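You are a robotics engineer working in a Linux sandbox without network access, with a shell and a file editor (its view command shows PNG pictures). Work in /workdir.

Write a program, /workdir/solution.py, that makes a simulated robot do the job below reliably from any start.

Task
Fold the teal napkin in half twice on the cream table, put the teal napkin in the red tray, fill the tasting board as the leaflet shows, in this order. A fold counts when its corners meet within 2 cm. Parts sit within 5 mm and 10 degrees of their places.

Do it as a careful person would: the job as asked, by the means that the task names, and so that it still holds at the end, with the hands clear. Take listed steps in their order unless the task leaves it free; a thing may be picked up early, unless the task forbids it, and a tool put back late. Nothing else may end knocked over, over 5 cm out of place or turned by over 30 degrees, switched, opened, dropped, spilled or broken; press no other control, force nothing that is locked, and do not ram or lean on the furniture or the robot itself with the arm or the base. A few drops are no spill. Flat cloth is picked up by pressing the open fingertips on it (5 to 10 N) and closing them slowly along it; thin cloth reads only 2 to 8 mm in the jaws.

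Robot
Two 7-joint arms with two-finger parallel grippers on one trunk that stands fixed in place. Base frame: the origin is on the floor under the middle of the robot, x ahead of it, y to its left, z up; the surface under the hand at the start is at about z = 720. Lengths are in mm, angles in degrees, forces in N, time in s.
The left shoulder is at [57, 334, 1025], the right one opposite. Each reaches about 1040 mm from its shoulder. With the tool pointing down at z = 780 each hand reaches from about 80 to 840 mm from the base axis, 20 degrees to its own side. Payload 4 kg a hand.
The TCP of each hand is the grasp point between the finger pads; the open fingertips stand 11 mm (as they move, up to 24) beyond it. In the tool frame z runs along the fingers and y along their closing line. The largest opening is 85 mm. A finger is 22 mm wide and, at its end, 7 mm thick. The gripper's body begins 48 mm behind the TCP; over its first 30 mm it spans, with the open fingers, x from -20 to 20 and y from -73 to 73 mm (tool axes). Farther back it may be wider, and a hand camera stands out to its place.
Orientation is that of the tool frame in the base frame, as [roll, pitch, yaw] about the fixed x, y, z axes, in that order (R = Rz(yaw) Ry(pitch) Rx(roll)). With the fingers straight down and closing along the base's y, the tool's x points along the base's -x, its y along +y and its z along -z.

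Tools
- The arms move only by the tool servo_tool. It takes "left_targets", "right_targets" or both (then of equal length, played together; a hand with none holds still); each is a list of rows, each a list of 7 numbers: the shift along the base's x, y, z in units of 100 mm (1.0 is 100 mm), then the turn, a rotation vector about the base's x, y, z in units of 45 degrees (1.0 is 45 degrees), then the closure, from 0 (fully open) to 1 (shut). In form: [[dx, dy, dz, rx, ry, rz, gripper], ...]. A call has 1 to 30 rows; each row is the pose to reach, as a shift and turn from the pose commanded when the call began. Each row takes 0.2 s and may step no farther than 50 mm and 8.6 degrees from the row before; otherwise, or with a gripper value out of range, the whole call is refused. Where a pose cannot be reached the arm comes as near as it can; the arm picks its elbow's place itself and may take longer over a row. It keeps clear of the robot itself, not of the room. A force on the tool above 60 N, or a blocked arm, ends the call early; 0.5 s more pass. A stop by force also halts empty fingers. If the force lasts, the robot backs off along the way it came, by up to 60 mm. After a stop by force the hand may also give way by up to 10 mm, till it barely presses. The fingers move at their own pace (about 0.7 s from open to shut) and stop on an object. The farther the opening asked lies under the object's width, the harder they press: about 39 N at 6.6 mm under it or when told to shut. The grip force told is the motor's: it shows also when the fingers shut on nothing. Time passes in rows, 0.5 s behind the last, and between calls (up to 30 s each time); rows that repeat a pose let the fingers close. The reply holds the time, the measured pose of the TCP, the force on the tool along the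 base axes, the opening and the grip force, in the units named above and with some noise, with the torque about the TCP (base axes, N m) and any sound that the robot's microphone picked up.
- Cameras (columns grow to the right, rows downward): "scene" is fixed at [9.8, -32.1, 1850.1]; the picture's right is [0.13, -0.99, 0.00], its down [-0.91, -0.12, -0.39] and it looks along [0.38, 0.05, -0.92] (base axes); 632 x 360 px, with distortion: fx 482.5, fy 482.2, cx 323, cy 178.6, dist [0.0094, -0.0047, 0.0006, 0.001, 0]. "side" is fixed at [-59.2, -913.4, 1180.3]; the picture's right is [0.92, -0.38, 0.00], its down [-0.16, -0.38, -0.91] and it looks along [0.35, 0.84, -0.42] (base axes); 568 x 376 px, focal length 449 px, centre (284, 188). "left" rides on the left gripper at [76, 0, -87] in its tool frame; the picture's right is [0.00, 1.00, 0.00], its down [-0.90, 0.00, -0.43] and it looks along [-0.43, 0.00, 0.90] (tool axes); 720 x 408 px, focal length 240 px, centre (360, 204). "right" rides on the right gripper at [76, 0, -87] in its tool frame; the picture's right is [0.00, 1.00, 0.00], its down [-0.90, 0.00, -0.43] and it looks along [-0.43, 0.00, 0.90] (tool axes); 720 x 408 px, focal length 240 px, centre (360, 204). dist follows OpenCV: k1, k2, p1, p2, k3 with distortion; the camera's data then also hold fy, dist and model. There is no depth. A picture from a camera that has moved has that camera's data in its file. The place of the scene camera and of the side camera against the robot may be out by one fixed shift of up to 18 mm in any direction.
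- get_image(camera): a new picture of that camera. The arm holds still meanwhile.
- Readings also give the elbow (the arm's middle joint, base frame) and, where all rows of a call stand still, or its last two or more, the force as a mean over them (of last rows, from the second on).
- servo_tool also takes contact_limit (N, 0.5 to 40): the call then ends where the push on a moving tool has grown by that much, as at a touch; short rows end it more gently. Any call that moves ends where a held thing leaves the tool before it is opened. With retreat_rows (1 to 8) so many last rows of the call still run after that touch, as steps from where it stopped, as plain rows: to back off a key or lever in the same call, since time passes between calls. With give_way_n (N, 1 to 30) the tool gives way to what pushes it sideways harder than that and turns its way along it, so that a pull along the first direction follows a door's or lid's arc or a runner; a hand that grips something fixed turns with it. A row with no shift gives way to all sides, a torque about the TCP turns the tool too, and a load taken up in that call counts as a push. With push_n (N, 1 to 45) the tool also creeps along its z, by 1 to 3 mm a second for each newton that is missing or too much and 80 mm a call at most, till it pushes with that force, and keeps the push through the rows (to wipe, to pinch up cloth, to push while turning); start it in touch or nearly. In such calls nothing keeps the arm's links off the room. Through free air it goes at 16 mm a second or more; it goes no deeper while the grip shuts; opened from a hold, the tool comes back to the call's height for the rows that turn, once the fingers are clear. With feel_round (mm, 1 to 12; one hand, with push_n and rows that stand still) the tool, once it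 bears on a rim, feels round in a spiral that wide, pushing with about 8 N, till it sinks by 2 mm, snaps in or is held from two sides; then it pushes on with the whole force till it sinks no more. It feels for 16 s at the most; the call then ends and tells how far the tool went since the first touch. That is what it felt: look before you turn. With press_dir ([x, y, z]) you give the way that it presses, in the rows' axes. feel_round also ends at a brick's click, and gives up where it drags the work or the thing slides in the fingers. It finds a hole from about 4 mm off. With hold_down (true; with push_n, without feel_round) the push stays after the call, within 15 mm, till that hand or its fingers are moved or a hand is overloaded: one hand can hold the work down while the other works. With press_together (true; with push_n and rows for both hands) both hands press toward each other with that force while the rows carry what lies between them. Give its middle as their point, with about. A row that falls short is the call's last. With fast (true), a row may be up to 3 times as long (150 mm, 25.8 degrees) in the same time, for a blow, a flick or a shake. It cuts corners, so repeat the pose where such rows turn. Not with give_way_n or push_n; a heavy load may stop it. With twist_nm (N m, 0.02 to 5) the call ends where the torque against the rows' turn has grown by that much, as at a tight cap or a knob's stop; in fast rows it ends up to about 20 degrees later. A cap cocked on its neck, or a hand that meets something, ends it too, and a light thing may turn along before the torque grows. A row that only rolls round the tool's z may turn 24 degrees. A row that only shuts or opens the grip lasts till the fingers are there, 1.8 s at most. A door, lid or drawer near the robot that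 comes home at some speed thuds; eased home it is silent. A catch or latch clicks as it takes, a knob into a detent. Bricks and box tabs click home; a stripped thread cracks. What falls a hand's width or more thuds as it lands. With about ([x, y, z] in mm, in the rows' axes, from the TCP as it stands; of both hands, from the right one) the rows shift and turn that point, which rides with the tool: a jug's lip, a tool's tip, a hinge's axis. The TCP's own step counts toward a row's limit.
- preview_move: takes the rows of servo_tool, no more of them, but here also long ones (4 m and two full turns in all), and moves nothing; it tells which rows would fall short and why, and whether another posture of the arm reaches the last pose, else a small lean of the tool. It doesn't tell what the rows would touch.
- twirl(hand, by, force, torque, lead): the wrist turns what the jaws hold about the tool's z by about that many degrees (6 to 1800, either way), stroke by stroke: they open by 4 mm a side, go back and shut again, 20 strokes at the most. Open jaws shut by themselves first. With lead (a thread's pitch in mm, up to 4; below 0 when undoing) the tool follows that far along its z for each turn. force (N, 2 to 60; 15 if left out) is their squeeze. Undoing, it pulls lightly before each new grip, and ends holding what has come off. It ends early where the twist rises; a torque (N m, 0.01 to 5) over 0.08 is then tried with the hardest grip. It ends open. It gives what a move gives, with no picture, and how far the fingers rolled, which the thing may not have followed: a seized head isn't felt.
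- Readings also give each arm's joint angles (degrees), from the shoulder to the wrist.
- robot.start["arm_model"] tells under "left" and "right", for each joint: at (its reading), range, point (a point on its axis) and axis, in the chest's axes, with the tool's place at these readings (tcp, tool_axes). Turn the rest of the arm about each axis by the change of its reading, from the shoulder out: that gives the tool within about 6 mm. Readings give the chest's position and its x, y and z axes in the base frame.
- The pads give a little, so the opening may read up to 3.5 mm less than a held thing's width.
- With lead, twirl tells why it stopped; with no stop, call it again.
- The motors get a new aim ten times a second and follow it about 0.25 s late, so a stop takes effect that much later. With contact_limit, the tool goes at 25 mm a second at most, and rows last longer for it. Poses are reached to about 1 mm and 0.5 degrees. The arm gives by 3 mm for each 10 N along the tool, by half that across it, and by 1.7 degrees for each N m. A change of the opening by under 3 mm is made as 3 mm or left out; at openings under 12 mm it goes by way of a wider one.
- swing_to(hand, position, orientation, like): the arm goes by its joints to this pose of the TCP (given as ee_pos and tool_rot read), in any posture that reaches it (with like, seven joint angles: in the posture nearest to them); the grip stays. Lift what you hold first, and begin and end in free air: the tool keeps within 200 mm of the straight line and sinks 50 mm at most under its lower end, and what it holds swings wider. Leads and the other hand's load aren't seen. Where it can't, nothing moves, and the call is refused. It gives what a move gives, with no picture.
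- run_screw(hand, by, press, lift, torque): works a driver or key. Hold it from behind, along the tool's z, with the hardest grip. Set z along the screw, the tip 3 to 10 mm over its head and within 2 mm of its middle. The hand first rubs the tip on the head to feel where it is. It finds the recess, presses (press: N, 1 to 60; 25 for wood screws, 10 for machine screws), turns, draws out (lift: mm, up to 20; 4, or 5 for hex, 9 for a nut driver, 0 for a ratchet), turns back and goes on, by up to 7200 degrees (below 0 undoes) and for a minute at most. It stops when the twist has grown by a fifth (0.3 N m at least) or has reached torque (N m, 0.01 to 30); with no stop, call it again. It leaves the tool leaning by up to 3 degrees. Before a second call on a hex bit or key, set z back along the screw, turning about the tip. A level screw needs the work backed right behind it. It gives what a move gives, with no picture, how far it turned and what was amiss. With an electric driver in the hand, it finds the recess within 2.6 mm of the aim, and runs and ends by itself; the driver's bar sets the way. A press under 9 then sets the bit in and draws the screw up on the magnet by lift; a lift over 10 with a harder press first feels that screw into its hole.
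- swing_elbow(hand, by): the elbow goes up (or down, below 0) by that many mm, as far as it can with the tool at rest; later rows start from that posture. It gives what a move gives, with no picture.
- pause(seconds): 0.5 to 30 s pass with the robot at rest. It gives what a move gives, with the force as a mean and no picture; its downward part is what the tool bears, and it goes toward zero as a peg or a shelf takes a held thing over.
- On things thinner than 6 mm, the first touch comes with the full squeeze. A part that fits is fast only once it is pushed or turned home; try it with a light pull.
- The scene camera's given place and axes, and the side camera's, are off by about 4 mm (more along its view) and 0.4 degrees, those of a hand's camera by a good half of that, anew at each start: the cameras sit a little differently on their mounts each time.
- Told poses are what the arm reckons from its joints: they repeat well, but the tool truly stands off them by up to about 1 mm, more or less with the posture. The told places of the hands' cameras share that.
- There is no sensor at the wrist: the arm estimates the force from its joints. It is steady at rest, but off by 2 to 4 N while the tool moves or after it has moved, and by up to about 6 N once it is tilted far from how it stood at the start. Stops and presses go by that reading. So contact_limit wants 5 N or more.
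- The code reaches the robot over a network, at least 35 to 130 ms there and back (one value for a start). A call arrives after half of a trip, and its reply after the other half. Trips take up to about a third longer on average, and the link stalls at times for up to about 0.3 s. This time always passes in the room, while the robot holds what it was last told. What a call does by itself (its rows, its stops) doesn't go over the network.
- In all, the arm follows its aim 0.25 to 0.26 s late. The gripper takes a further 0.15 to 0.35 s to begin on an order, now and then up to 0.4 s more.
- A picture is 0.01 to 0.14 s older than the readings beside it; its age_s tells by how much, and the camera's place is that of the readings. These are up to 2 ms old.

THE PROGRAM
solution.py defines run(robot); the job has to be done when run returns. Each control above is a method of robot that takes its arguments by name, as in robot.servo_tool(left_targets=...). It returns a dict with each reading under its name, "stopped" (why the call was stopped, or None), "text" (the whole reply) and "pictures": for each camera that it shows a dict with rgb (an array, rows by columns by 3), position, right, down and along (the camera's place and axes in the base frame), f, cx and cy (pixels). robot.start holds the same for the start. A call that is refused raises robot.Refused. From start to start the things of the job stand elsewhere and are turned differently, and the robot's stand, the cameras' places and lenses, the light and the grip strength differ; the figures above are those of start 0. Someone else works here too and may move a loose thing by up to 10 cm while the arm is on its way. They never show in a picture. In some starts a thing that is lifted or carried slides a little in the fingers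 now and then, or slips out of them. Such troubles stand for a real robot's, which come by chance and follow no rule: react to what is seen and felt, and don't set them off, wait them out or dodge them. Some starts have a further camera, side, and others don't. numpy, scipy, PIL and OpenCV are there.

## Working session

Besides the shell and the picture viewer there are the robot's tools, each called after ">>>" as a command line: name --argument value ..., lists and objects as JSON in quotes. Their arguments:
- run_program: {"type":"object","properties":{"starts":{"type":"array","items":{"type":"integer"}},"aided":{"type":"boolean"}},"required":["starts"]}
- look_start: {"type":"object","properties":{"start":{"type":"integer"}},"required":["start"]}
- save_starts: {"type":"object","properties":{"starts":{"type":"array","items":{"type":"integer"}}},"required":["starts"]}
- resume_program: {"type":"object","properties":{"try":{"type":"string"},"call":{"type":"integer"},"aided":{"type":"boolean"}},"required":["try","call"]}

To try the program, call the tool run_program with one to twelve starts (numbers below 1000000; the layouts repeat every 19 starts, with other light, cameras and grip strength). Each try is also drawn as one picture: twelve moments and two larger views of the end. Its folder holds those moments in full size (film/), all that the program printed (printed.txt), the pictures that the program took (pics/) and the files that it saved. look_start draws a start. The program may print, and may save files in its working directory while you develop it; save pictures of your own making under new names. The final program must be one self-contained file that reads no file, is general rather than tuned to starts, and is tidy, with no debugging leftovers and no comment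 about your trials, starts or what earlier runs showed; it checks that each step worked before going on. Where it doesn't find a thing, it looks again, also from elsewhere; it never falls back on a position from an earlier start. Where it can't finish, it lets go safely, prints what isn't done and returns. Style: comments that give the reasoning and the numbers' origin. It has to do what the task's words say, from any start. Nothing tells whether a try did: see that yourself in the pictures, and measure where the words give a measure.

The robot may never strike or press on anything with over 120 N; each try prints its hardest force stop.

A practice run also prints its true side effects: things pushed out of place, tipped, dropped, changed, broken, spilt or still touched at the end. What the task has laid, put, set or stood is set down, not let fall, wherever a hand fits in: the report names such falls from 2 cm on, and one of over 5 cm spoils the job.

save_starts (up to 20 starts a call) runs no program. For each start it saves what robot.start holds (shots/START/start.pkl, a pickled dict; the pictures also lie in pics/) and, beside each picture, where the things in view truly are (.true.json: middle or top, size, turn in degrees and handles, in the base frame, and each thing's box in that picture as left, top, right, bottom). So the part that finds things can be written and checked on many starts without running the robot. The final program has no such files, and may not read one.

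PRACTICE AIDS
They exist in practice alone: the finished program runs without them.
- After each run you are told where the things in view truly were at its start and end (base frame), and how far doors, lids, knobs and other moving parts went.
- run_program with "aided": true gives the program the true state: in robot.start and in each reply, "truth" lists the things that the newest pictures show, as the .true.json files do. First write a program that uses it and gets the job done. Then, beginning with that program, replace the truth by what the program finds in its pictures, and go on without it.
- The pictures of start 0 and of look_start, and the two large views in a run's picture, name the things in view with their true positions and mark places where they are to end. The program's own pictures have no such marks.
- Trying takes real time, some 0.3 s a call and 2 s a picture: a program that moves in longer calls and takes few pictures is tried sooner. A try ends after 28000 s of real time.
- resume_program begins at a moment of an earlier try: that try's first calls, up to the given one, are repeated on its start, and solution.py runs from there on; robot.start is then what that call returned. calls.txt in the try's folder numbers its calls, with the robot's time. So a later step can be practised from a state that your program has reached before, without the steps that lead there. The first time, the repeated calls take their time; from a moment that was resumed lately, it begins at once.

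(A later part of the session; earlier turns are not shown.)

View /workdir/view/m.png

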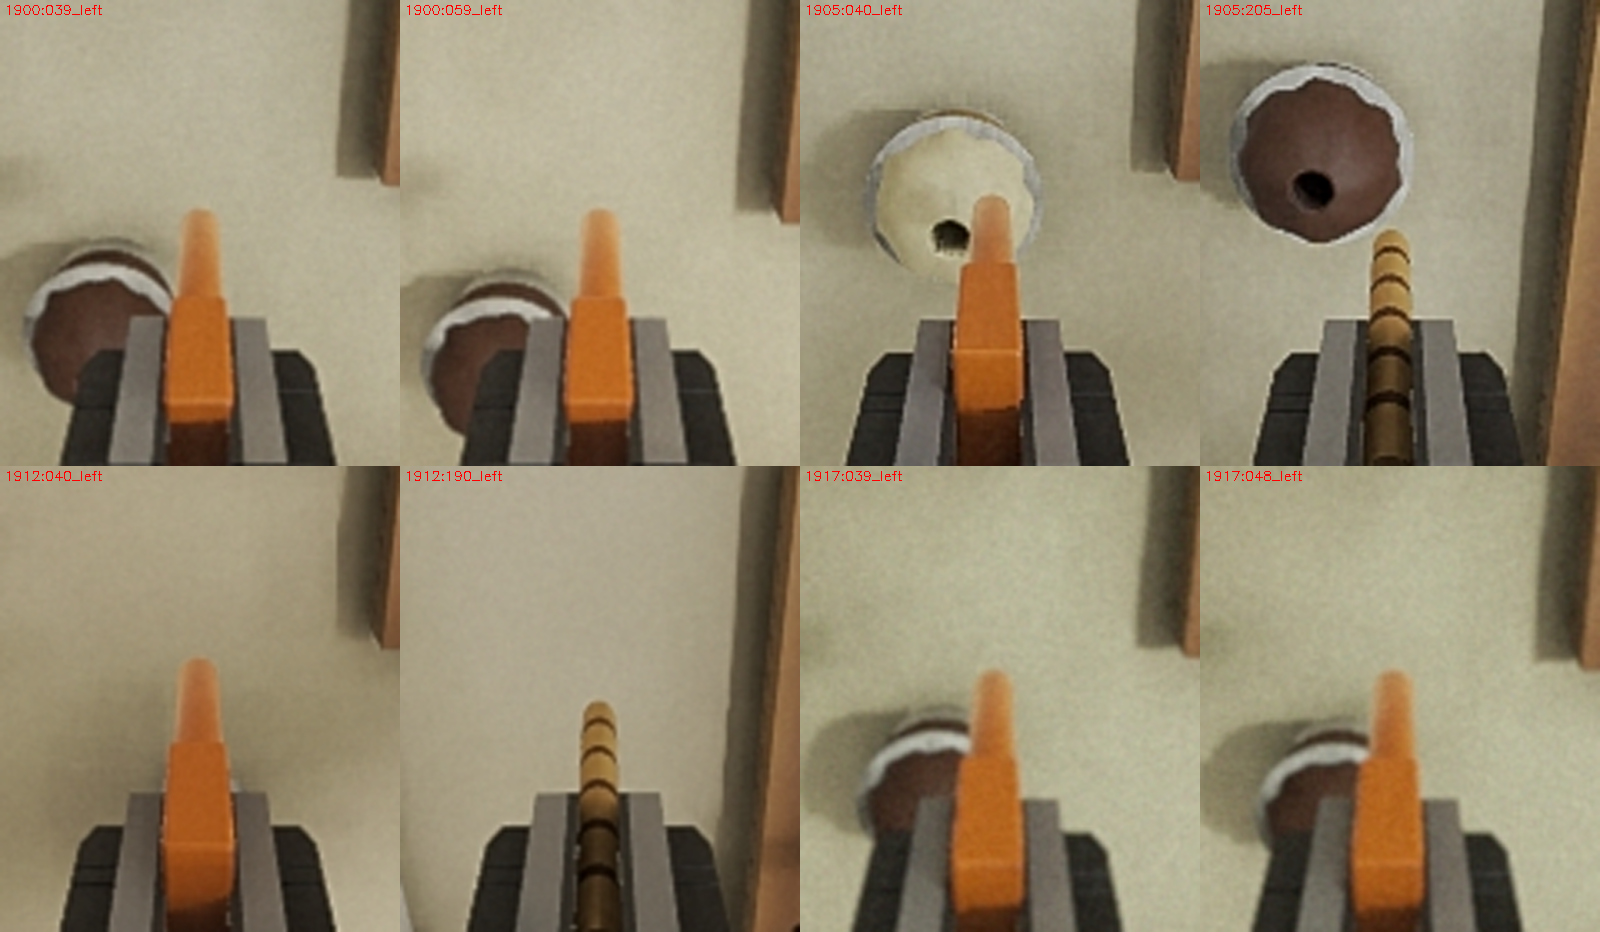

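```bash
cd /workdir && wc -l src/*.py exp/*.py && cat src/a_motion.py
```

```text
   335 src/a_motion.py
   186 src/b_room.py
   191 src/c_find.py
   111 src/d_outline.py
   197 src/e_cloth.py
   333 src/f_napkin.py
    47 src/f_tray.py
   222 src/g_parts.py
    62 exp/common.py
    23 exp/e1.py
    21 exp/e10.py
    45 exp/e2.py
     7 exp/e3.py
     7 exp/e4.py
    28 exp/e5.py
    20 exp/e6.py
    46 exp/e7.py
    32 exp/e8.py
    49 exp/e9.py
    59 exp/lib.py
    15 exp/p1.py
    82 exp/q.py
    10 exp/r1.py
   126 exp/rel.py
  2254 total
from functools import cached_property

import cv2
import numpy as np
from scipy import ndimage, optimize
from scipy.spatial.transform import Rotation

HANDS = ("left", "right")
OTHER = {"left": "right", "right": "left"}
UP = np.array([0.0, 0.0, 1.0])
FULL_OPEN = 85.0


class GiveUp(Exception):
    """A step that cannot be finished; the message says why."""


class Setback(GiveUp):
    """A step that went wrong, but may work when it is tried afresh."""


# ---------------------------------------------------------------- geometry

def unit(v):
    v = np.asarray(v, float)
    return v / max(np.linalg.norm(v), 1e-9)


def norm(v):
    return float(np.linalg.norm(v))


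def heading(degrees):
    return np.array([np.cos(np.radians(degrees)), np.sin(np.radians(degrees))])


def bearing(v):
    return float(np.degrees(np.arctan2(v[1], v[0])))


def perp(v):
    return np.array([-v[1], v[0]])


def wrap(angle, period=360.0):
    return (angle + period / 2) % period - period / 2


def at(xy, z):
    return np.array([xy[0], xy[1], z], float)


def tip_reach(opening):
    """How far the fingertips stand beyond the TCP: 11 mm open, 24 mm shut, on the arc of a 57 mm link."""
    return np.sqrt(57.15 ** 2 - (opening / 2 - 5.5) ** 2) - 32.55


# ------------------------------------------------------------------ motion

class Pose:
    """A hand's aim: TCP, yaw about the vertical, lean and jaw opening.

    At yaw 0 the fingers point down and close along y, and the hand camera looks along +x. The yaw is not wrapped,
    since the last joint is not endless. `lean` is the level direction in which the fingers point, times the
    degrees by which they do so.
    """

    def __init__(self, p, yaw, lean=(0.0, 0.0), opening=FULL_OPEN):
        self.p, self.yaw, self.opening = np.array(p, float), float(yaw), float(opening)
        self.lean = np.array(lean, float)

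    def but(self, **changes):
        return Pose(**{**vars(self), **changes})

    def shifted(self, by):
        return self.but(p=self.p + by)

    def turned(self, by):
        """Turned about the vertical, so that what the hand holds upright stays so."""
        return self.but(yaw=self.yaw + by, lean=norm(self.lean) * heading(bearing(self.lean) + by))

    def towards(self, other, t):
        return Pose(**{k: v + t * (getattr(other, k) - v) for k, v in vars(self).items()})

    @property
    def axes(self):
        tilt = Rotation.from_rotvec([self.lean[1], -self.lean[0], 0.0], degrees=True)
        return (tilt * Rotation.from_euler("z", self.yaw, degrees=True)).as_matrix() @ np.diag([-1.0, 1.0, -1.0])


class Arms:
    """The robot's tools in terms of absolute poses."""

    SHOULDER = {"left": np.array([57.0, 334.0, 1025.0]), "right": np.array([57.0, -334.0, 1025.0])}
    WRIST_BACK = 310.0    # TCP to wrist joint, from the arm model
    WRIST_RANGE = (280.0, 715.0)   # shoulder to wrist joint: 260 mm folded up and 734 mm stretched, less margins

    def __init__(self, robot):
        self.robot, self.reply = robot, robot.start
        self.yaw, self.opening = {}, {}
        self.lens = {hand: np.zeros(3) for hand in HANDS}   # how far each camera sits off its told place, in its axes
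        for hand in HANDS:
            self.unwrap_yaw(hand)
            self.opening[hand] = min(self.width(hand), FULL_OPEN) if self.squeeze(hand) < 10 else 0.0

    def width(self, hand):
        return self.reply[hand + "_grip_width"]

    def squeeze(self, hand):
        return self.reply[hand + "_finger_force"]

    def force(self, hand):
        return np.array(self.reply.get(hand + "_mean force", self.reply[hand + "_wrist_force"]), float)

    def pose(self, hand):
        """The measured pose, with the opening that was last asked for."""
        axes = Rotation.from_euler("xyz", self.reply[hand + "_tool_rot"], degrees=True).as_matrix()
        lean = unit(axes[:2, 2]) * np.degrees(np.arccos(np.clip(-axes[2, 2], -1, 1)))
        turn = Pose(np.zeros(3), 0.0, lean).axes.T @ axes
        yaw = self.yaw[hand] + wrap(-bearing(turn[:2, 0]) - self.yaw[hand])
        return Pose(self.reply[hand + "_ee_pos"], yaw, lean, self.opening[hand])

    def overreach(self, hand, pose):
        """The vector by which the wrist would have to lie beyond its range."""
        arm = pose.p - self.WRIST_BACK * pose.axes[:, 2] - self.SHOULDER[hand]
        return unit(arm) * (norm(arm) - np.clip(norm(arm), *self.WRIST_RANGE))

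    def reaches(self, hand, pose):
        return not self.overreach(hand, pose).any()

    def middle_yaw(self, hand, place):
        """The yaw at which the last joint is in the middle of its range: the camera then faces the shoulder."""
        return bearing(place[:2] - self.SHOULDER[hand][:2]) + (180.0 if hand == "left" else -180.0)

    def unwrap_yaw(self, hand):
        joint = self.reply[hand + "_joint angles"][6]
        middle = self.middle_yaw(hand, np.array(self.reply[hand + "_ee_pos"]))
        self.yaw[hand] = middle - joint if hand == "left" else middle + joint

    def allowed_yaw(self, hand, place, yaw, period=360.0, near=None):
        """Of the yaws that equal `yaw` up to `period`, the one nearest to `near` that the last joint has room for."""
        middle = self.middle_yaw(hand, place)
        near = self.yaw[hand] if near is None else near
        options = middle + wrap(yaw - middle, period) + period * np.arange(-180 // period - 1, 180 // period + 2)
        return float(min(options, key=lambda y: abs(y - near) + 100 * max(abs(y - middle) - 160, 0)))

    def call(self, tool, **arguments):
        try:
            self.reply = getattr(self.robot, tool)(**arguments)
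        except self.robot.Refused as why:
            raise Setback(f"the robot refused a move: {why}") from None
        return self.reply

    def picture(self, hand):
        return View(self.robot.get_image(camera=hand)["pictures"][hand], self.width(hand), self.lens[hand])

    def play(self, rows, **options):
        """Plays one pose per row for each hand in `rows`; returns why it was stopped, or None."""
        base = {hand: self.pose(hand) for hand in rows}
        count = len(next(iter(rows.values())))
        first = 0
        while first < count:
            # A call takes 30 rows, and its turns must stay under half a revolution to be unambiguous.
            last = first + 1
            while last < min(first + 30, count) and all(abs(rows[h][last].yaw - base[h].yaw) < 150 for h in rows):
                last += 1
            targets = {}
            for hand, poses in rows.items():
                targets[hand + "_targets"] = [self._row(base[hand], pose) for pose in poses[first:last]]
                base[hand] = poses[last - 1]
                self.yaw[hand], self.opening[hand] = base[hand].yaw, base[hand].opening
            stopped = self.call("servo_tool", **targets, **options)["stopped"]
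            if stopped:
                return stopped
            if not options and any(norm(self.pose(hand).p - base[hand].p) > 12 for hand in rows):
                return "the arm fell short of its aim"
            first = last
        return None

    @staticmethod
    def _row(base, pose):
        turn = Rotation.from_matrix(pose.axes @ base.axes.T).as_rotvec(degrees=True)
        closure = np.clip(1 - pose.opening / FULL_OPEN, 0, 1)
        return [float(v) for v in (*(pose.p - base.p) / 100, *turn / 45, closure)]

    def move(self, ways, step=40.0, rest=0, **options):
        """Moves each hand in `ways` through its poses in straight lines, `step` mm a row, then rests some rows."""
        ways = {hand: way if isinstance(way, list) else [way] for hand, way in ways.items()}
        now = {hand: self.pose(hand) for hand in ways}
        rows = {hand: [] for hand in ways}
        for goals in zip(*ways.values()):
            goals = dict(zip(ways, goals))
            count = 1
            for hand, goal in goals.items():
                turn = np.hypot(goal.yaw - now[hand].yaw, norm(goal.lean - now[hand].lean))
                count = max(count, int(np.ceil(norm(goal.p - now[hand].p) / step)), int(np.ceil(turn / 7.5)))
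            for hand, goal in goals.items():
                rows[hand] += [now[hand].towards(goal, (i + 1) / count) for i in range(count)]
            now = goals
        return self.play({hand: poses + poses[-1:] * rest for hand, poses in rows.items()}, **options)


# ------------------------------------------------------------------ vision

# Each colour's middle and spread in `tint`, as red less green, blue less green, and green.
COLOURS = {
    "table": ((0.0, -0.02, -0.1), (0.05, 0.07, 0.6)),
    "white": ((-0.04, 0.17, -0.1), (0.06, 0.1, 0.5)),
    "wood": ((0.26, -0.24, -0.6), (0.14, 0.15, 0.9)),
    "red": ((0.9, 0.07, -0.9), (0.33, 0.25, 0.9)),
    "vanilla": ((0.0, -0.06, 0.0), (0.05, 0.09, 0.4)),
    "strawberry": ((0.3, 0.19, -0.25), (0.17, 0.1, 0.5)),
    "chocolate": ((0.24, -0.03, -1.05), (0.15, 0.1, 0.5)),
    "number": ((0.45, -0.65, -0.4), (0.22, 0.35, 0.6)),
    "wafer": ((0.2, -0.4, -0.5), (0.15, 0.22, 1.0)),
    "spoon": ((-0.8, 0.12, -0.3), (0.45, 0.3, 0.9)),
}


class View:
    """A picture with its camera: goes between pixels and places in the base frame."""

    def __init__(self, picture, opening=None, shift=(0.0, 0.0, 0.0)):
        self.rgb, self.opening, self.shades = np.asarray(picture["rgb"], np.uint8), opening, {}
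        self.axes = np.array([picture["right"], picture["down"], picture["along"]], float)
        self.position = np.array(picture["position"], float) + shift @ self.axes
        self.matrix = np.array([[picture["f"], 0, picture["cx"]],
                                [0, picture.get("fy", picture["f"]), picture["cy"]], [0, 0, 1]], float)
        # cx and cy count from the picture's corner, array indices from the middle of the first pixel.
        self.matrix[:2, 2] -= 0.5
        self.dist = np.array(picture.get("dist", np.zeros(5)), float)

    def pixels(self, points):
        local = (np.asarray(points, float) - self.position) @ self.axes.T
        depth = np.maximum(local[..., 2], 1e-3)
        x, y = np.clip(local[..., 0] / depth, -3, 3), np.clip(local[..., 1] / depth, -3, 3)
        k1, k2, p1, p2, k3 = self.dist
        r2 = x * x + y * y
        radial = 1 + r2 * (k1 + r2 * (k2 + r2 * k3))
        x, y = x * radial + 2 * p1 * x * y + p2 * (r2 + 2 * x * x), y * radial + p1 * (r2 + 2 * y * y) + 2 * p2 * x * y
        return np.stack([self.matrix[0, 2] + self.matrix[0, 0] * x, self.matrix[1, 2] + self.matrix[1, 1] * y], -1)

    def rays(self, pixels):
        pixels = np.asarray(pixels, float)
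        flat = cv2.undistortPoints(pixels.reshape(-1, 1, 2), self.matrix, self.dist).reshape(pixels.shape)
        return np.concatenate([flat, np.ones_like(flat[..., :1])], -1) @ self.axes

    def on_plane(self, pixels, z):
        """The x and y at which the pixels' rays meet the level plane at height z."""
        rays = self.rays(pixels)
        return self.position[:2] + rays[..., :2] * ((z - self.position[2]) / np.minimum(rays[..., 2:], -1e-3))

    def sample(self, points, image=None):
        """The picture (or an image of its size) at an array of places; 0 outside it."""
        where = self.pixels(points).astype(np.float32)
        return cv2.remap(self.rgb if image is None else image, where[..., 0], where[..., 1], cv2.INTER_LINEAR)

    @cached_property
    def clear(self):
        """1 where the picture shows the room, 0 where a hand camera sees its own fingers."""
        rows, columns = np.indices(self.rgb.shape[:2])
        if self.opening is None:
            return np.ones(rows.shape, np.float32)
        # The fingertips are 120 mm from the lens, so 2 px to the mm; their links slope away down the picture.
        aside = np.abs(columns - self.matrix[0, 2]) - self.opening
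        tips = 222 + 15 * (self.opening / FULL_OPEN) ** 3
        fingers = (aside > -10) & (rows > tips + 0.5 * np.maximum(aside - 45, 0))
        return (~fingers & (rows < 365)).astype(np.float32)

    @cached_property
    def logs(self):
        """Log of red, green and blue: differences of these do not change with the brightness."""
        return np.log(cv2.GaussianBlur(self.rgb.astype(np.float32), (0, 0), 0.7) + 8)

    @cached_property
    def tint(self):
        """`logs` less those of the table, which takes out the light's and the camera's colour cast."""
        logs = self.logs[::6, ::6]
        places = self.on_plane(6.0 * np.moveaxis(np.indices(logs.shape[:2])[::-1], 0, -1), TABLE)
        red, blue = logs[..., 0] - logs[..., 1], logs[..., 2] - logs[..., 1]
        cream = (self.clear[::6, ::6] > 0) & (logs[..., 1] > np.log(70)) & (np.abs(red - 0.08) < 0.2) & (blue > -0.55)
        cream &= (np.abs(places[..., 0] - 540) < 270) & (np.abs(places[..., 1]) < 550)
        return self.logs - (np.median(logs[cream], axis=0) if cream.sum() > 30 else np.float32([5.25, 5.2, 5.0]))

    @cached_property
    def teal(self):
        """About 0.85 on teal things and 0.25 in their sheen; 0.1 on grey ones, 0 on the table."""
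        return self.tint @ np.array([-1, 0.5, 0.5], np.float32)

    def shade(self, name):
        """How well, from 0 to 1, each pixel fits a colour, an "edge" or a small "dark" spot, or does "not"."""
        if name not in self.shades:
            green = self.tint[..., 1]
            if name.startswith("not "):
                fit = 1 - self.shade(name[4:])
            elif name == "dark":
                disc = cv2.getStructuringElement(cv2.MORPH_ELLIPSE, (25, 25))
                fit = cv2.morphologyEx(green, cv2.MORPH_BLACKHAT, disc) / 0.5 - 0.2
            elif name == "edge":
                smooth = cv2.GaussianBlur(self.tint, (0, 0), 1.0)
                fit = cv2.morphologyEx(smooth, cv2.MORPH_GRADIENT, np.ones((3, 3))).max(-1) / 0.09 - 0.35
            else:
                middle, spread = np.float32(COLOURS[name])
                colour = np.stack([self.tint[..., 0] - green, self.tint[..., 2] - green, green], -1)
                fit = 2 - np.sum(((colour - middle) / spread) ** 2, axis=-1)
            self.shades[name] = np.clip(fit, 0, 1) * self.clear
        return self.shades[name]

    def hole(self, mouth, radius, within=6.0):
        """Where the dark hole lies that is expected at the place `mouth`; None if there is none."""
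        steps = np.arange(-within - radius - 3, within + radius + 3.1, 0.2)
        patch = mouth + np.stack(np.meshgrid(steps, steps, [0.0], indexing="ij"), -1)[:, :, 0]
        light, clear = self.sample(patch, self.logs[..., 0]), self.sample(patch, self.clear)
        reach = round((radius + 2.5) / 0.2)
        distance = 0.2 * np.hypot(*np.mgrid[-reach:reach + 1, -reach:reach + 1])
        inside, around = distance < radius, (distance >= radius) & (distance < radius + 2.5)
        # One side of a hole's wall is lit. Cutting off the deepest black keeps the other side from pulling the fit over.
        light = np.maximum(light, np.percentile(light, 60) - 0.6)
        contrast = cv2.matchTemplate(light, np.float32(around / around.sum() - inside / inside.sum()), cv2.TM_CCORR)
        contrast[cv2.matchTemplate(clear, np.float32(inside / inside.sum()), cv2.TM_CCORR) < 0.99] = 0
        best = np.unravel_index(np.argmax(contrast), contrast.shape)
        found = patch[best[0] + reach, best[1] + reach]
        dbg.contrast = contrast.max()  #D
        return found if contrast.max() > 0.15 and norm(found - mouth) < within else None

    def covered_by(self, box, slanted=False):
        """The pixels that a box takes up; a slanted one is a wedge that rises along its first axis."""
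        foot = box.corners()
        points = [at(p, TABLE) for p in foot] + [at(p, TABLE + box.height) for p in (foot[1:3] if slanted else foot)]
        points = np.array([a + t * (b - a) for a in points for b in points for t in np.linspace(0, 0.5, 6)])
        points = points[(points - self.position) @ self.axes[2] > 20]
        mask = np.zeros(self.rgb.shape[:2], np.uint8)
        if len(points) > 2:
            cv2.fillConvexPoly(mask, cv2.convexHull(self.pixels(points).astype(np.int32)), 1)
        return mask > 0
```

```bash
cd /workdir && cat src/b_room.py src/d_outline.py
```

```text
# -------------------------------------------------------------------- room

TABLE = 720.0        # height of the table top
TIP = 24.0           # fingertips beyond the TCP at openings under 40 mm
FLAVOURS = ("vanilla", "strawberry", "chocolate")   # the leaflet's order, from left to right


class Box:
    """An upright prism on the table: a turned rectangle, its outline grown by `radius`, `height` mm tall."""

    def __init__(self, centre, yaw, size, height, radius=0.0):
        self.centre, self.yaw, self.size = np.array(centre[:2], float), float(yaw), np.array(size, float)
        self.height, self.radius = height, radius

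    @property
    def axes(self):
        return np.array([heading(self.yaw), heading(self.yaw + 90)])

    def place(self, local):
        return self.centre + np.asarray(local, float) @ self.axes

    def local(self, xy):
        return (np.asarray(xy, float)[..., :2] - self.centre) @ self.axes.T

    def corners(self):
        return self.place(np.array([[-1, -1], [1, -1], [1, 1], [-1, 1]]) * self.size / 2)

    def distance(self, points):
        """From places (x, y) to the footprint, below 0 inside it; from places (x, y, z) to the solid."""
        points = np.asarray(points, float)
        over = np.abs(self.local(points)) - self.size / 2
        flat = np.linalg.norm(np.maximum(over, 0), axis=-1) + np.minimum(over.max(-1), 0) - self.radius
        if points.shape[-1] == 2:
            return flat
        above = points[..., 2] - TABLE - self.height
        return np.where(above > 0, np.hypot(np.maximum(flat, 0), above), np.maximum(flat, above))


def hand_balls(pose):
    """Balls (centres, radii) that enclose a hand, with its camera and wrist."""
    half, reach = pose.opening / 2, tip_reach(pose.opening)
    balls = [(0, 0, z, 48) for z in (-100, -150, -200, -250, -310)]
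    balls += [(76, 0, -87, 27), (55, 25, -195, 36), (55, -25, -195, 36), (-55, 0, -140, 25)]
    for side in (1, -1):
        balls += [(x, side * (half + 3.5), reach - z, 5) for x in (-6, 6) for z in (5, 15, 25)]
        balls += [(0, side * (half + 12), reach - 45, 15), (0, side * (0.5 * half + 33), reach - 65, 17),
                  (0, side * (0.2 * half + 46), -68, 20)]
    balls = np.array(balls, float)
    return pose.p + balls[:, :3] @ pose.axes.T, balls[:, 3]


def hands_gap(one, other):
    (p, r), (q, s) = hand_balls(one), hand_balls(other)
    return float(np.min(np.linalg.norm(p[:, None] - q, axis=2) - r[:, None] - s))


class Room:
    """What is known to stand on the table."""

    def __init__(self):
        self.table = None
        self.things = {}            # name: Box
        self.slots = dict(SLOTS)    # the pegs that are still in the rack

    @property
    def near_edge(self):
        """The x of the table's edge on the robot's side."""
        return self.table.corners()[0, 0]

    def solids(self, without=()):
        solids = []
        for name, box in self.things.items():
            if name == "leaflet":
                # It leans back, so it is taken as a flight of steps.
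                for i in range(8):
                    step = Box(box.place([box.size[0] * i / 16, 0]), box.yaw, box.size * [1 - i / 8, 1], 0)
                    step.height = box.height * (i + 1) / 8
                    solids.append(step)
            elif name not in without:
                solids.append(box)
        return solids

    def gap(self, points, without=()):
        return np.min([np.full(np.shape(points)[:-1], 999.0)] + [box.distance(points) for box in self.solids(without)], axis=0)

    def hand_gap(self, pose, without=()):
        centres, radii = hand_balls(pose)
        wall = self.table.corners()[1, 0] - centres[:, 0]
        return float(np.min(np.minimum(self.gap(centres, without), wall) - radii))


class Job:
    """The arms, the room, and the moves that need both."""

    def __init__(self, arms, room):
        self.arms, self.room = arms, room

    def leaning(self, hand, point, beyond, yaw, opening, level=False):
        """The pose that has `point` on its axis, `beyond` mm past the TCP, and leans only as far as reach needs.

        With `level` it leans about the closing line alone, so that both fingertips stay equally high.
        """
        way = unit(self.arms.overreach(hand, Pose(point + beyond * UP, yaw))[:2])
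        if level:
            way = heading(yaw) * np.sign(heading(yaw) @ way)
        for degrees in range(0, 46, 3):
            pose = Pose(point, yaw, way * degrees, opening)
            pose.p = point - beyond * pose.axes[:, 2]
            if self.arms.reaches(hand, pose):
                break
        return pose

    def fingertips_at(self, hand, point, yaw, opening, level=False):
        return self.leaning(hand, point, TIP, yaw, opening, level)

    def in_reach(self, hand, pose):
        """The pose, leaning about its fingertips if the arm could not reach it otherwise."""
        if self.arms.reaches(hand, pose):
            return pose
        return self.fingertips_at(hand, pose.p + TIP * pose.axes[:, 2], pose.yaw, pose.opening)

    def camera_over(self, hand, xy, height, yaw):
        """A pose whose camera is `height` above the table and has xy in the middle of what the fingers leave free."""
        # The camera is 76 mm to the side of the TCP and 87 mm above it; that middle is 9 degrees off the tool's axis.
        return self.leaning(hand, at(xy + (76 - 0.15 * height) * heading(yaw), TABLE), height - 87, yaw, FULL_OPEN)

    def gap(self, hand, pose, without=()):
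        """A pose's clearance from the room and, less a margin, from the other hand."""
        return min(self.room.hand_gap(pose, without), hands_gap(pose, self.arms.pose(OTHER[hand])) - 20)

    def travel(self, hand, goal, below=0.0, load_radius=0.0, without=(), step=45.0):
        """Goes up, across and down to `goal`, high enough for the hand and for a load `below` mm under the TCP."""
        now = self.arms.pose(hand)
        start, end = now.but(p=at(now.p, 0), opening=goal.opening), goal.but(p=at(goal.p, 0))
        way = [start.towards(end, t) for t in np.linspace(0, 1, 25)]
        centres, radii = map(np.concatenate, zip(*map(hand_balls, way)))
        centres = np.concatenate([centres, [pose.p - below * UP for pose in way]])
        radii = np.concatenate([radii, np.full(len(way), load_radius)])
        height = max(now.p[2], goal.p[2])
        while height < 1080 and np.min(self.room.gap(centres + height * UP, without) - radii) < 15:
            height += 10
        start, end = (pose.shifted(height * UP) for pose in (start, end))
        start, end = (pose.shifted(-self.arms.overreach(hand, pose)) for pose in (start, end))
        self.go({hand: [start, end, goal]}, step=step)

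    def go(self, ways, **options):
        stopped = self.arms.move(ways, **options)
        if stopped:
            raise Setback(stopped)

    @staticmethod
    def retry(action, recover, times=3):
        for left in reversed(range(times)):
            try:
                return action()
            except Setback as why:
                dbg.log('SETBACK', why)  #D
                recover()
                if not left:
                    raise

    def lift(self, hand):
        """Opens a hand a little and takes it straight up, out of whatever it was at."""
        now = self.arms.pose(hand).but(opening=min(max(self.arms.width(hand) + 15, self.arms.opening[hand]), FULL_OPEN))
        self.arms.move({hand: now}, rest=2)
        self.arms.move({hand: now.shifted(70 * UP)}, step=25)

    def straighten(self, hand):
        """Brings an arm that is in free air to its usual posture, with the elbow up."""
        side = 1 if hand == "left" else -1
        self.arms.call("swing_to", hand=hand, position=[340, side * 400 - 70, 1050], orientation=[180, 0, -90 * side],
                       like=[0, 20, -10, 90, 5, 70, 80])
        self.arms.unwrap_yaw(hand)

    def view(self, hand, xy, height, yaw):
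        self.travel(hand, self.camera_over(hand, xy, height, yaw))
        return self.arms.picture(hand)

    def park(self, hand):
        """Takes a hand up and to its own side, out of the other arm's way and of its camera's view."""
        side = 1 if hand == "left" else -1
        goal = Pose([340, side * 400 - 70, 1050], side * 90)
        if norm(self.arms.pose(hand).p - goal.p) > 20:
            self.travel(hand, goal)


# ------------------------------------------------------------------ napkin

SIDE = 310.0          # the napkin's edge
STAND = (150.0, 740.0)   # x and z of the front edge of the robot's own stand
PINCH_FORCE = 8.0     # within the 5 to 10 N that pick cloth up
PINCH_OPENING = 46.0  # flat cloth needs this much room between the fingers to buckle into a ridge
HEM_DEPTH = 15.0      # pinch this far in from a hem: half a finger's width and 4 mm
FREE_CORNER = (33.0, PINCH_OPENING)   # depth along the bisector and opening at which both fingertips stand on cloth
HEAP_CORNER = (18.0, 34.0)            # the same for a corner of the heap, where other layers begin close behind it
LOOP = 22.0           # height of the loop in which the cloth lies at a fold


class Corner:
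    """A convex corner of an outline, with the direction and straight length of each of its two legs."""

    def __init__(self, p, legs, lengths):
        self.p, self.legs, self.lengths = p, legs, lengths
        self.inward = unit(legs[0] + legs[1])
        self.angle = float(np.degrees(np.arccos(np.clip(legs[0] @ legs[1], -1, 1))))

    def misses(self, xy):
        """By how many degrees the better leg misses a place."""
        way = unit(xy[:2] - self.p)
        return float(np.degrees(np.arccos(np.clip(max(leg @ way for leg in self.legs), -1, 1))))


class Outline:
    """The napkin as seen from above in one picture, taken as lying at height z."""

    def __init__(self, view, room, z=TABLE + 1):
        self.corners, self.points, self.area, self.whole = [], np.zeros((0, 2)), 0.0, False
        seen = view.clear > 0
        if "rack" in room.things:   # the spoons are teal too, and so are their pictures on the leaflet
            seen &= ~view.covered_by(room.things["rack"]) & ~view.covered_by(room.things["leaflet"], slanted=True)
        # Traced at three times the picture's size, the edge is good to a fraction of a pixel.
        teal = np.where(seen, view.teal - 0.15 * (view.logs[..., 1] < np.log(55)), 0)   # black is noisy
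        large = cv2.resize(teal.astype(np.float32), None, fx=3, fy=3, interpolation=cv2.INTER_LINEAR)
        mask = cv2.morphologyEx((large > 0.24).astype(np.uint8), cv2.MORPH_OPEN, np.ones((5, 5)))
        mask = cv2.morphologyEx(mask, cv2.MORPH_CLOSE, np.ones((5, 5)))
        contour = max(cv2.findContours(mask, cv2.RETR_EXTERNAL, cv2.CHAIN_APPROX_NONE)[0], key=cv2.contourArea, default=None)
        if contour is None or cv2.contourArea(contour) < 9 * 250:
            return
        pixels = (contour[:, 0] - 1) / 3
        places = ndimage.gaussian_filter1d(view.on_plane(pixels, z), 1.5, axis=0, mode="wrap")
        # At a spacing of 1 mm an index is a length.
        run = np.concatenate([[0], np.cumsum(np.linalg.norm(np.diff(places, axis=0), axis=1))])
        along = np.arange(0, min(run[-1], 4000))
        self.points = np.stack([np.interp(along, run, places[:, k]) for k in (0, 1)], 1)
        inside = ndimage.binary_erosion(seen, iterations=3)[tuple(np.round(pixels[:, ::-1]).astype(int).T)]
        self.real = np.interp(along, run, inside) > 0.99   # False where the view ends rather than the napkin
        moments = cv2.moments(self.points.astype(np.float32))
        self.area, self.whole = moments["m00"], bool(self.real.all())
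        self.centre = np.array([moments["m10"], moments["m01"]]) / self.area
        self._find_corners()

    def _find_corners(self, leg=20):
        points, count = self.points, len(self.points)
        back, ahead = np.roll(points, leg, 0) - points, np.roll(points, -leg, 0) - points
        winding = np.sign(np.sum(points[:, 0] * np.roll(points[:, 1], -1) - points[:, 1] * np.roll(points[:, 0], -1)))
        cross = winding * (ahead[:, 0] * back[:, 1] - ahead[:, 1] * back[:, 0])
        angle = np.degrees(np.arctan2(cross, np.sum(ahead * back, 1))) % 360
        lowest = ndimage.minimum_filter1d(angle + 1e-6 * np.arange(count), leg + 1, mode="wrap")
        for i in np.flatnonzero((angle < 140) & (angle + 1e-6 * np.arange(count) <= lowest)):
            if not self.real[np.arange(i - leg, i + leg) % count].all():
                continue
            lines, lengths = [], []
            for way in (1, -1):
                run = points[(i + way * np.arange(min(330, count // 2))) % count]
                length = 20
                while length + 5 < len(run) and self.line(run[4:length + 5])[2] < 1.8 + length / 70:
                    length += 5
                lines.append(self.line(run[4:min(length, 45)]))
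                lengths.append(norm(run[min(length, len(run) - 1)] - run[0]))
            (p, u, _), (q, v, _) = lines
            crossing = p + u * ((q - p) @ perp(v)) / (u @ perp(v)) if abs(u @ perp(v)) > 0.2 else points[i]
            self.corners.append(Corner(crossing if norm(crossing - points[i]) < 8 else points[i], (u, v), lengths))

    @staticmethod
    def line(run):
        """Middle, direction and largest deviation of the line through a run of points."""
        middle = run.mean(0)
        way = np.linalg.svd(run - middle, full_matrices=False)[2][0]
        way = way * np.sign(way @ (run[-1] - run[0]))
        return middle, way, float(np.abs((run - middle) @ perp(way)).max())

    def corner_near(self, xy, within):
        near = [c for c in self.corners if norm(c.p - xy) < within]
        return min(near, key=lambda c: norm(c.p - xy) + 0.2 * abs(c.angle - 90), default=None)

    def rectangle(self):
        """The smallest rectangle round the outline."""
        centre, size, yaw = cv2.minAreaRect(self.points.astype(np.float32))
        return Box(centre, yaw, size, 0)

    def square(self, yaw):
        """If the napkin lies flat, its corners: near right, far right, far left, near left as seen along `yaw`."""
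        box = self.rectangle()
        box = Box(box.centre, yaw + wrap(box.yaw - yaw, 90), (SIDE, SIDE), 0)
        corners = [self.corner_near(p, 32) for p in box.corners()]
        if None in corners or not self.whole or self.area < 0.87 * SIDE ** 2:
            return None
        sides = [norm(a.p - b.p) for a, b in zip(corners, corners[1:] + corners[:1])]
        return corners if min(sides) > SIDE - 22 and max(c.angle for c in corners) < 108 else None

    def edge_towards(self, inside, way):
        """Where the ray from a place inside the outline leaves it."""
        offsets = self.points - inside
        on_ray = offsets[(np.abs(offsets @ perp(way)) < 6) & (offsets @ way > 0)]
        return inside + way * np.median(on_ray @ way)
```

```bash
cd /workdir && cat src/e_cloth.py
```

```text
class Cloth:
    """Looks at the napkin, pinches it, and trails it over the table."""

    def __init__(self, job, centre):
        self.job, self.arms, self.room = job, job.arms, job.room
        self.centre = centre   # where the napkin was last seen or laid
        self.body = {}         # for each grip: the bearing in which the cloth leaves it, less the hand's yaw
        self.grip = {}         # for each grip on a corner: its depth and opening

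    def outline(self, hand, z=TABLE + 1):
        return Outline(self.arms.picture(hand), self.room, z)

    def look(self, height=480.0, yaw=-90.0, z=TABLE + 1):
        """The whole outline, from the right hand's camera."""
        self.job.park("left")
        for attempt in range(4):
            outline = Outline(self.job.view("right", self.centre, height + 50 * attempt, yaw), self.room, z)
            if outline.area:
                moved, self.centre = norm(outline.centre - self.centre), outline.centre
                if outline.whole and (moved < 60 or attempt):
                    break
        if not outline.area:
            raise GiveUp("the napkin is not to be seen")
        dbg.cloth('look', outline)  #D
        return outline

    def pinch_pose(self, hand, xy, ridge, opening=PINCH_OPENING, turn=0.0):
        """The hand's pose for a ridge at xy along the bearing `ridge`, with room to turn by `turn` afterwards.

        It leans, about the closing line, only where it could not reach or would come too near to something.
        """
        options = []
        for half in (0, 180):
            yaw = self.arms.allowed_yaw(hand, xy, ridge + half)
            strain = max(abs(yaw + t - self.arms.middle_yaw(hand, xy)) for t in (0, turn))
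            for lean in range(-36, 37, 3):
                pose = Pose(at(xy, TABLE + 11 * np.sin(np.radians(abs(lean)))), yaw, lean * heading(yaw), opening)
                pose.p -= tip_reach(opening) * pose.axes[:, 2]
                if self.arms.reaches(hand, pose) and self.job.gap(hand, pose) > 2:
                    cost = max(strain - 120, 0) + 3 * max(12 - self.job.gap(hand, pose), 0) + abs(lean)
                    options.append((cost + 0.03 * abs(yaw - self.arms.yaw[hand]), pose))
        if not options:
            raise Setback("no hand can get at the napkin there")
        return min(options, key=lambda option: option[0])[1]

    def touch(self, hand, pose):
        """Sets the fingertips down on the cloth; gives the pose in which they bear on it."""
        self.job.go({hand: pose.shifted(9 * UP)}, step=30)
        self.arms.move({hand: pose.shifted(-8 * UP)}, step=4, contact_limit=5)
        return self.arms.pose(hand)

    def press(self, hand, poses):
        self.arms.play({hand: poses}, push_n=PINCH_FORCE, press_dir=[0, 0, -1])

    def pinch(self, hand, pose, body):
        """Presses the open fingertips on the cloth and shuts them slowly along it; tells whether they hold a ridge."""
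        now = self.touch(hand, pose)
        self.press(hand, [now.but(opening=pose.opening * part) for part in (1, 0.85, 0.7, 0.5, 0.3, 0.15, 0, 0)])
        self.job.go({hand: self.arms.pose(hand).shifted(6 * UP)}, step=3)
        self.body[hand] = body - pose.yaw
        dbg.log('  pinch', hand, now.p, round(now.yaw), now.lean.round(), 'op', pose.opening, 'w', self.arms.width(hand), self.arms.squeeze(hand))  #D
        if self.arms.width(hand) > 1.05:   # two layers read 1.5 to 2 mm; less is only a fringe
            return True
        self.job.go({hand: [self.arms.pose(hand).but(opening=pose.opening), pose.shifted(40 * UP)]}, step=15)
        return False

    def pinch_at(self, hand, pose, body):
        """Pinches at a place on a hem, a little deeper in and wider each time that it fails."""
        for attempt in range(3):
            if self.pinch(hand, pose.shifted(at(3 * attempt * heading(body), 0)).but(opening=pose.opening + 5 * attempt), body):
                return
        raise Setback("the fingers shut on no cloth")

    def take_corner(self, hand, corner, grip=FREE_CORNER, turn=0.0):
        """Finds a corner again from close by and pinches a ridge along its bisector, which leaves no crease in a hem."""
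        for depth, opening in (grip, FREE_CORNER, np.add(FREE_CORNER, (6, 10))):
            pose = self.pinch_pose(hand, corner.p + depth * corner.inward, bearing(corner.inward), opening, turn)
            self.job.travel(hand, pose.shifted(100 * UP))
            corner = self.outline(hand).corner_near(corner.p, 30)
            if corner is None:
                raise Setback("the napkin's corner is no longer where it was")
            body, self.grip[hand] = bearing(corner.inward), (depth, opening)
            if self.pinch(hand, self.pinch_pose(hand, corner.p + depth * corner.inward, body, opening, turn), body):
                return
        raise Setback("the fingers shut on no cloth")

    def iron(self, hand, pose, opening=PINCH_OPENING + 14):
        """A pinch in reverse: opening under pressure, the fingertips draw a ridge or a crease flat."""
        now = self.touch(hand, pose.but(opening=0.0))
        self.press(hand, [now.but(opening=opening * part) for part in (0, 0.2, 0.4, 0.6, 0.8, 1, 1, 1)])
        now = self.arms.pose(hand)
        self.job.go({hand: [now.shifted(10 * UP), now.shifted(50 * UP)]}, step=14)

    def holds(self, hand):
        """Empty jaws shut to nothing."""
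        return self.arms.opening[hand] < 1 and self.arms.width(hand) > 0.45

    def tips(self, hand):
        pose = self.arms.pose(hand)
        return pose.p + TIP * pose.axes[:, 2]

    def carry(self, ways, **options):
        stopped = self.arms.move(ways, **options)
        if stopped or not all(self.holds(hand) for hand in ways):
            raise Setback(stopped or "the napkin slipped from the fingers")

    def held_at(self, hand, point, body):
        """The pose with the fingertips at `point` and the cloth leaving them along the bearing `body`."""
        middle = self.arms.middle_yaw(hand, point)
        yaw = np.clip(self.arms.allowed_yaw(hand, point, body - self.body[hand]), middle - 155, middle + 155)
        return self.job.fingertips_at(hand, point, yaw, 0.0)

    def over_table(self, longest, shortest, low):
        """A course for `trail` that lays cloth of a length between the two given down on the table.

        The lower end first brushes the table over a shallow ramp, which turns it backwards; then the hands sink a
        little less than they advance, which keeps the cloth taut.
        """
        run = 15 + 1.1 * (shortest - 46 - low)
        return [(run + 2 * (longest - shortest + 48), longest + 8), (run, shortest - 40), (15, low + 6), (0, low)]

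    def over_edge(self, length, x, low):
        """A course for `trail` that dips the cloth beyond the table's near edge and draws it over that edge up to x.

        The table is too slippery to turn back a tip that touches down pointing forwards, but the edge always does.
        """
        edge = self.room.near_edge
        dip = x - max(edge - 40, (edge + STAND[0]) / 2)
        return [(dip, length + STAND[1] - TABLE + 20), (dip, length - 75), (x - edge - 45, 85), (15, low + 12), (0, low)]

    def trail(self, ends, way, course):
        """Lifts the napkin until it hangs free, then lays it down behind hands that go along `way`.

        `ends` holds each hand's last pose; `course` lists how far back from there, and how high, the fingertips are.
        """
        arms, hands = self.arms, list(ends)
        last = {hand: pose.p + TIP * pose.axes[:, 2] for hand, pose in ends.items()}

        def pose(hand, point, like):
            return self.job.in_reach(hand, like.but(p=point - TIP * like.axes[:, 2]))

        def on_course(hand, back, height):
            return pose(hand, at(last[hand][:2] - back * way, max(TABLE + height, last[hand][2])), ends[hand].but(lean=upright[hand]))

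        # Up over the cloth's own middle, so that it sweeps nothing; then across, two hands swinging round each other.
        upright = {hand: end.lean * (abs(unit(end.lean) @ way) < 0.5) for hand, end in ends.items()}
        now = {hand: self.tips(hand) for hand in hands}
        first = {hand: last[hand][:2] - course[0][0] * way for hand in hands}
        here, there = (np.mean([points[hand][:2] for hand in hands], axis=0) for points in (now, first))
        over, top = (here + self.centre) / 2, TABLE + course[0][1] + 20
        ways = {}
        for hand in hands:
            start, arm, final = arms.pose(hand), now[hand][:2] - here, first[hand] - there
            ways[hand] = [start.shifted(25 * UP), pose(hand, at(over + arm, max(top, now[hand][2] + 25)), start)]
            for t in (1 / 3, 2 / 3, 1):
                side = heading(bearing(arm) + t * wrap(bearing(final) - bearing(arm))) * (norm(arm) + t * (norm(final) - norm(arm)))
                like = start.towards(ends[hand].but(lean=upright[hand]), t)
                ways[hand].append(pose(hand, at(over + t * (there - over) + side, top), like))
        self.carry({hand: poses[:1] for hand, poses in ways.items()}, step=10)
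        self.carry({hand: poses[1:] for hand, poses in ways.items()}, step=30, rest=4)
        dbg.truth('hang', 'scene')  #D
        # Reach may ask for another lean halfway along a leg than at its ends.
        points = [np.array(a) + t * (np.array(b) - a) for a, b in zip(course, course[1:]) for t in (0, 0.5)]
        self.carry({hand: [on_course(hand, *point) for point in points] + [ends[hand]] for hand in hands}, step=22)
        self.centre = np.mean([point[:2] for point in last.values()], axis=0) - way * course[0][1] / 2

    def let_go(self, wipes):
        """Opens the fingers and wipes each pair away by its vector, which lays the ridge over instead of hooking it."""
        now = {hand: self.arms.pose(hand).but(opening=40.0) for hand in wipes}
        self.arms.move(now, rest=2)
        self.arms.move({hand: [pose.shifted(at(wipes[hand], 0)), pose.shifted(at(1.2 * wipes[hand], 70))]
                        for hand, pose in now.items()}, step=14)

    def floor(self, xy):
        """The lowest height at which opening fingertips stay clear of what stands at xy."""
        return max([TABLE + 6] + [TABLE + box.height + 8 for box in self.room.solids() if box.distance(np.array(xy[:2])) < 40])

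    def put_down(self, over):
        """Lets go of whatever the hands still hold; if it hangs, they first lay it down by the place `over`."""
        holding = [hand for hand in HANDS if self.holds(hand)]
        for hand in set(HANDS) - set(holding):
            if self.arms.opening[hand] < 30:
                self.let_go({hand: np.zeros(2)})
            self.job.park(hand)
        if holding:
            now = {hand: self.tips(hand) for hand in holding}
            if max(point[2] for point in now.values()) > TABLE + 70:
                shift, ways = over - np.mean(list(now.values()), axis=0)[:2], {}
                for hand, point in now.items():
                    end, yaw = point[:2] + shift, self.arms.pose(hand).yaw
                    ways[hand] = [self.job.fingertips_at(hand, p, yaw, 0.0)
                                  for p in (point + 30 * UP, at(end, point[2] + 30), at(end, self.floor(end) + 25))]
                self.arms.move(ways, step=25)
                self.centre = over
            self.let_go({hand: np.zeros(2) for hand in holding})
```

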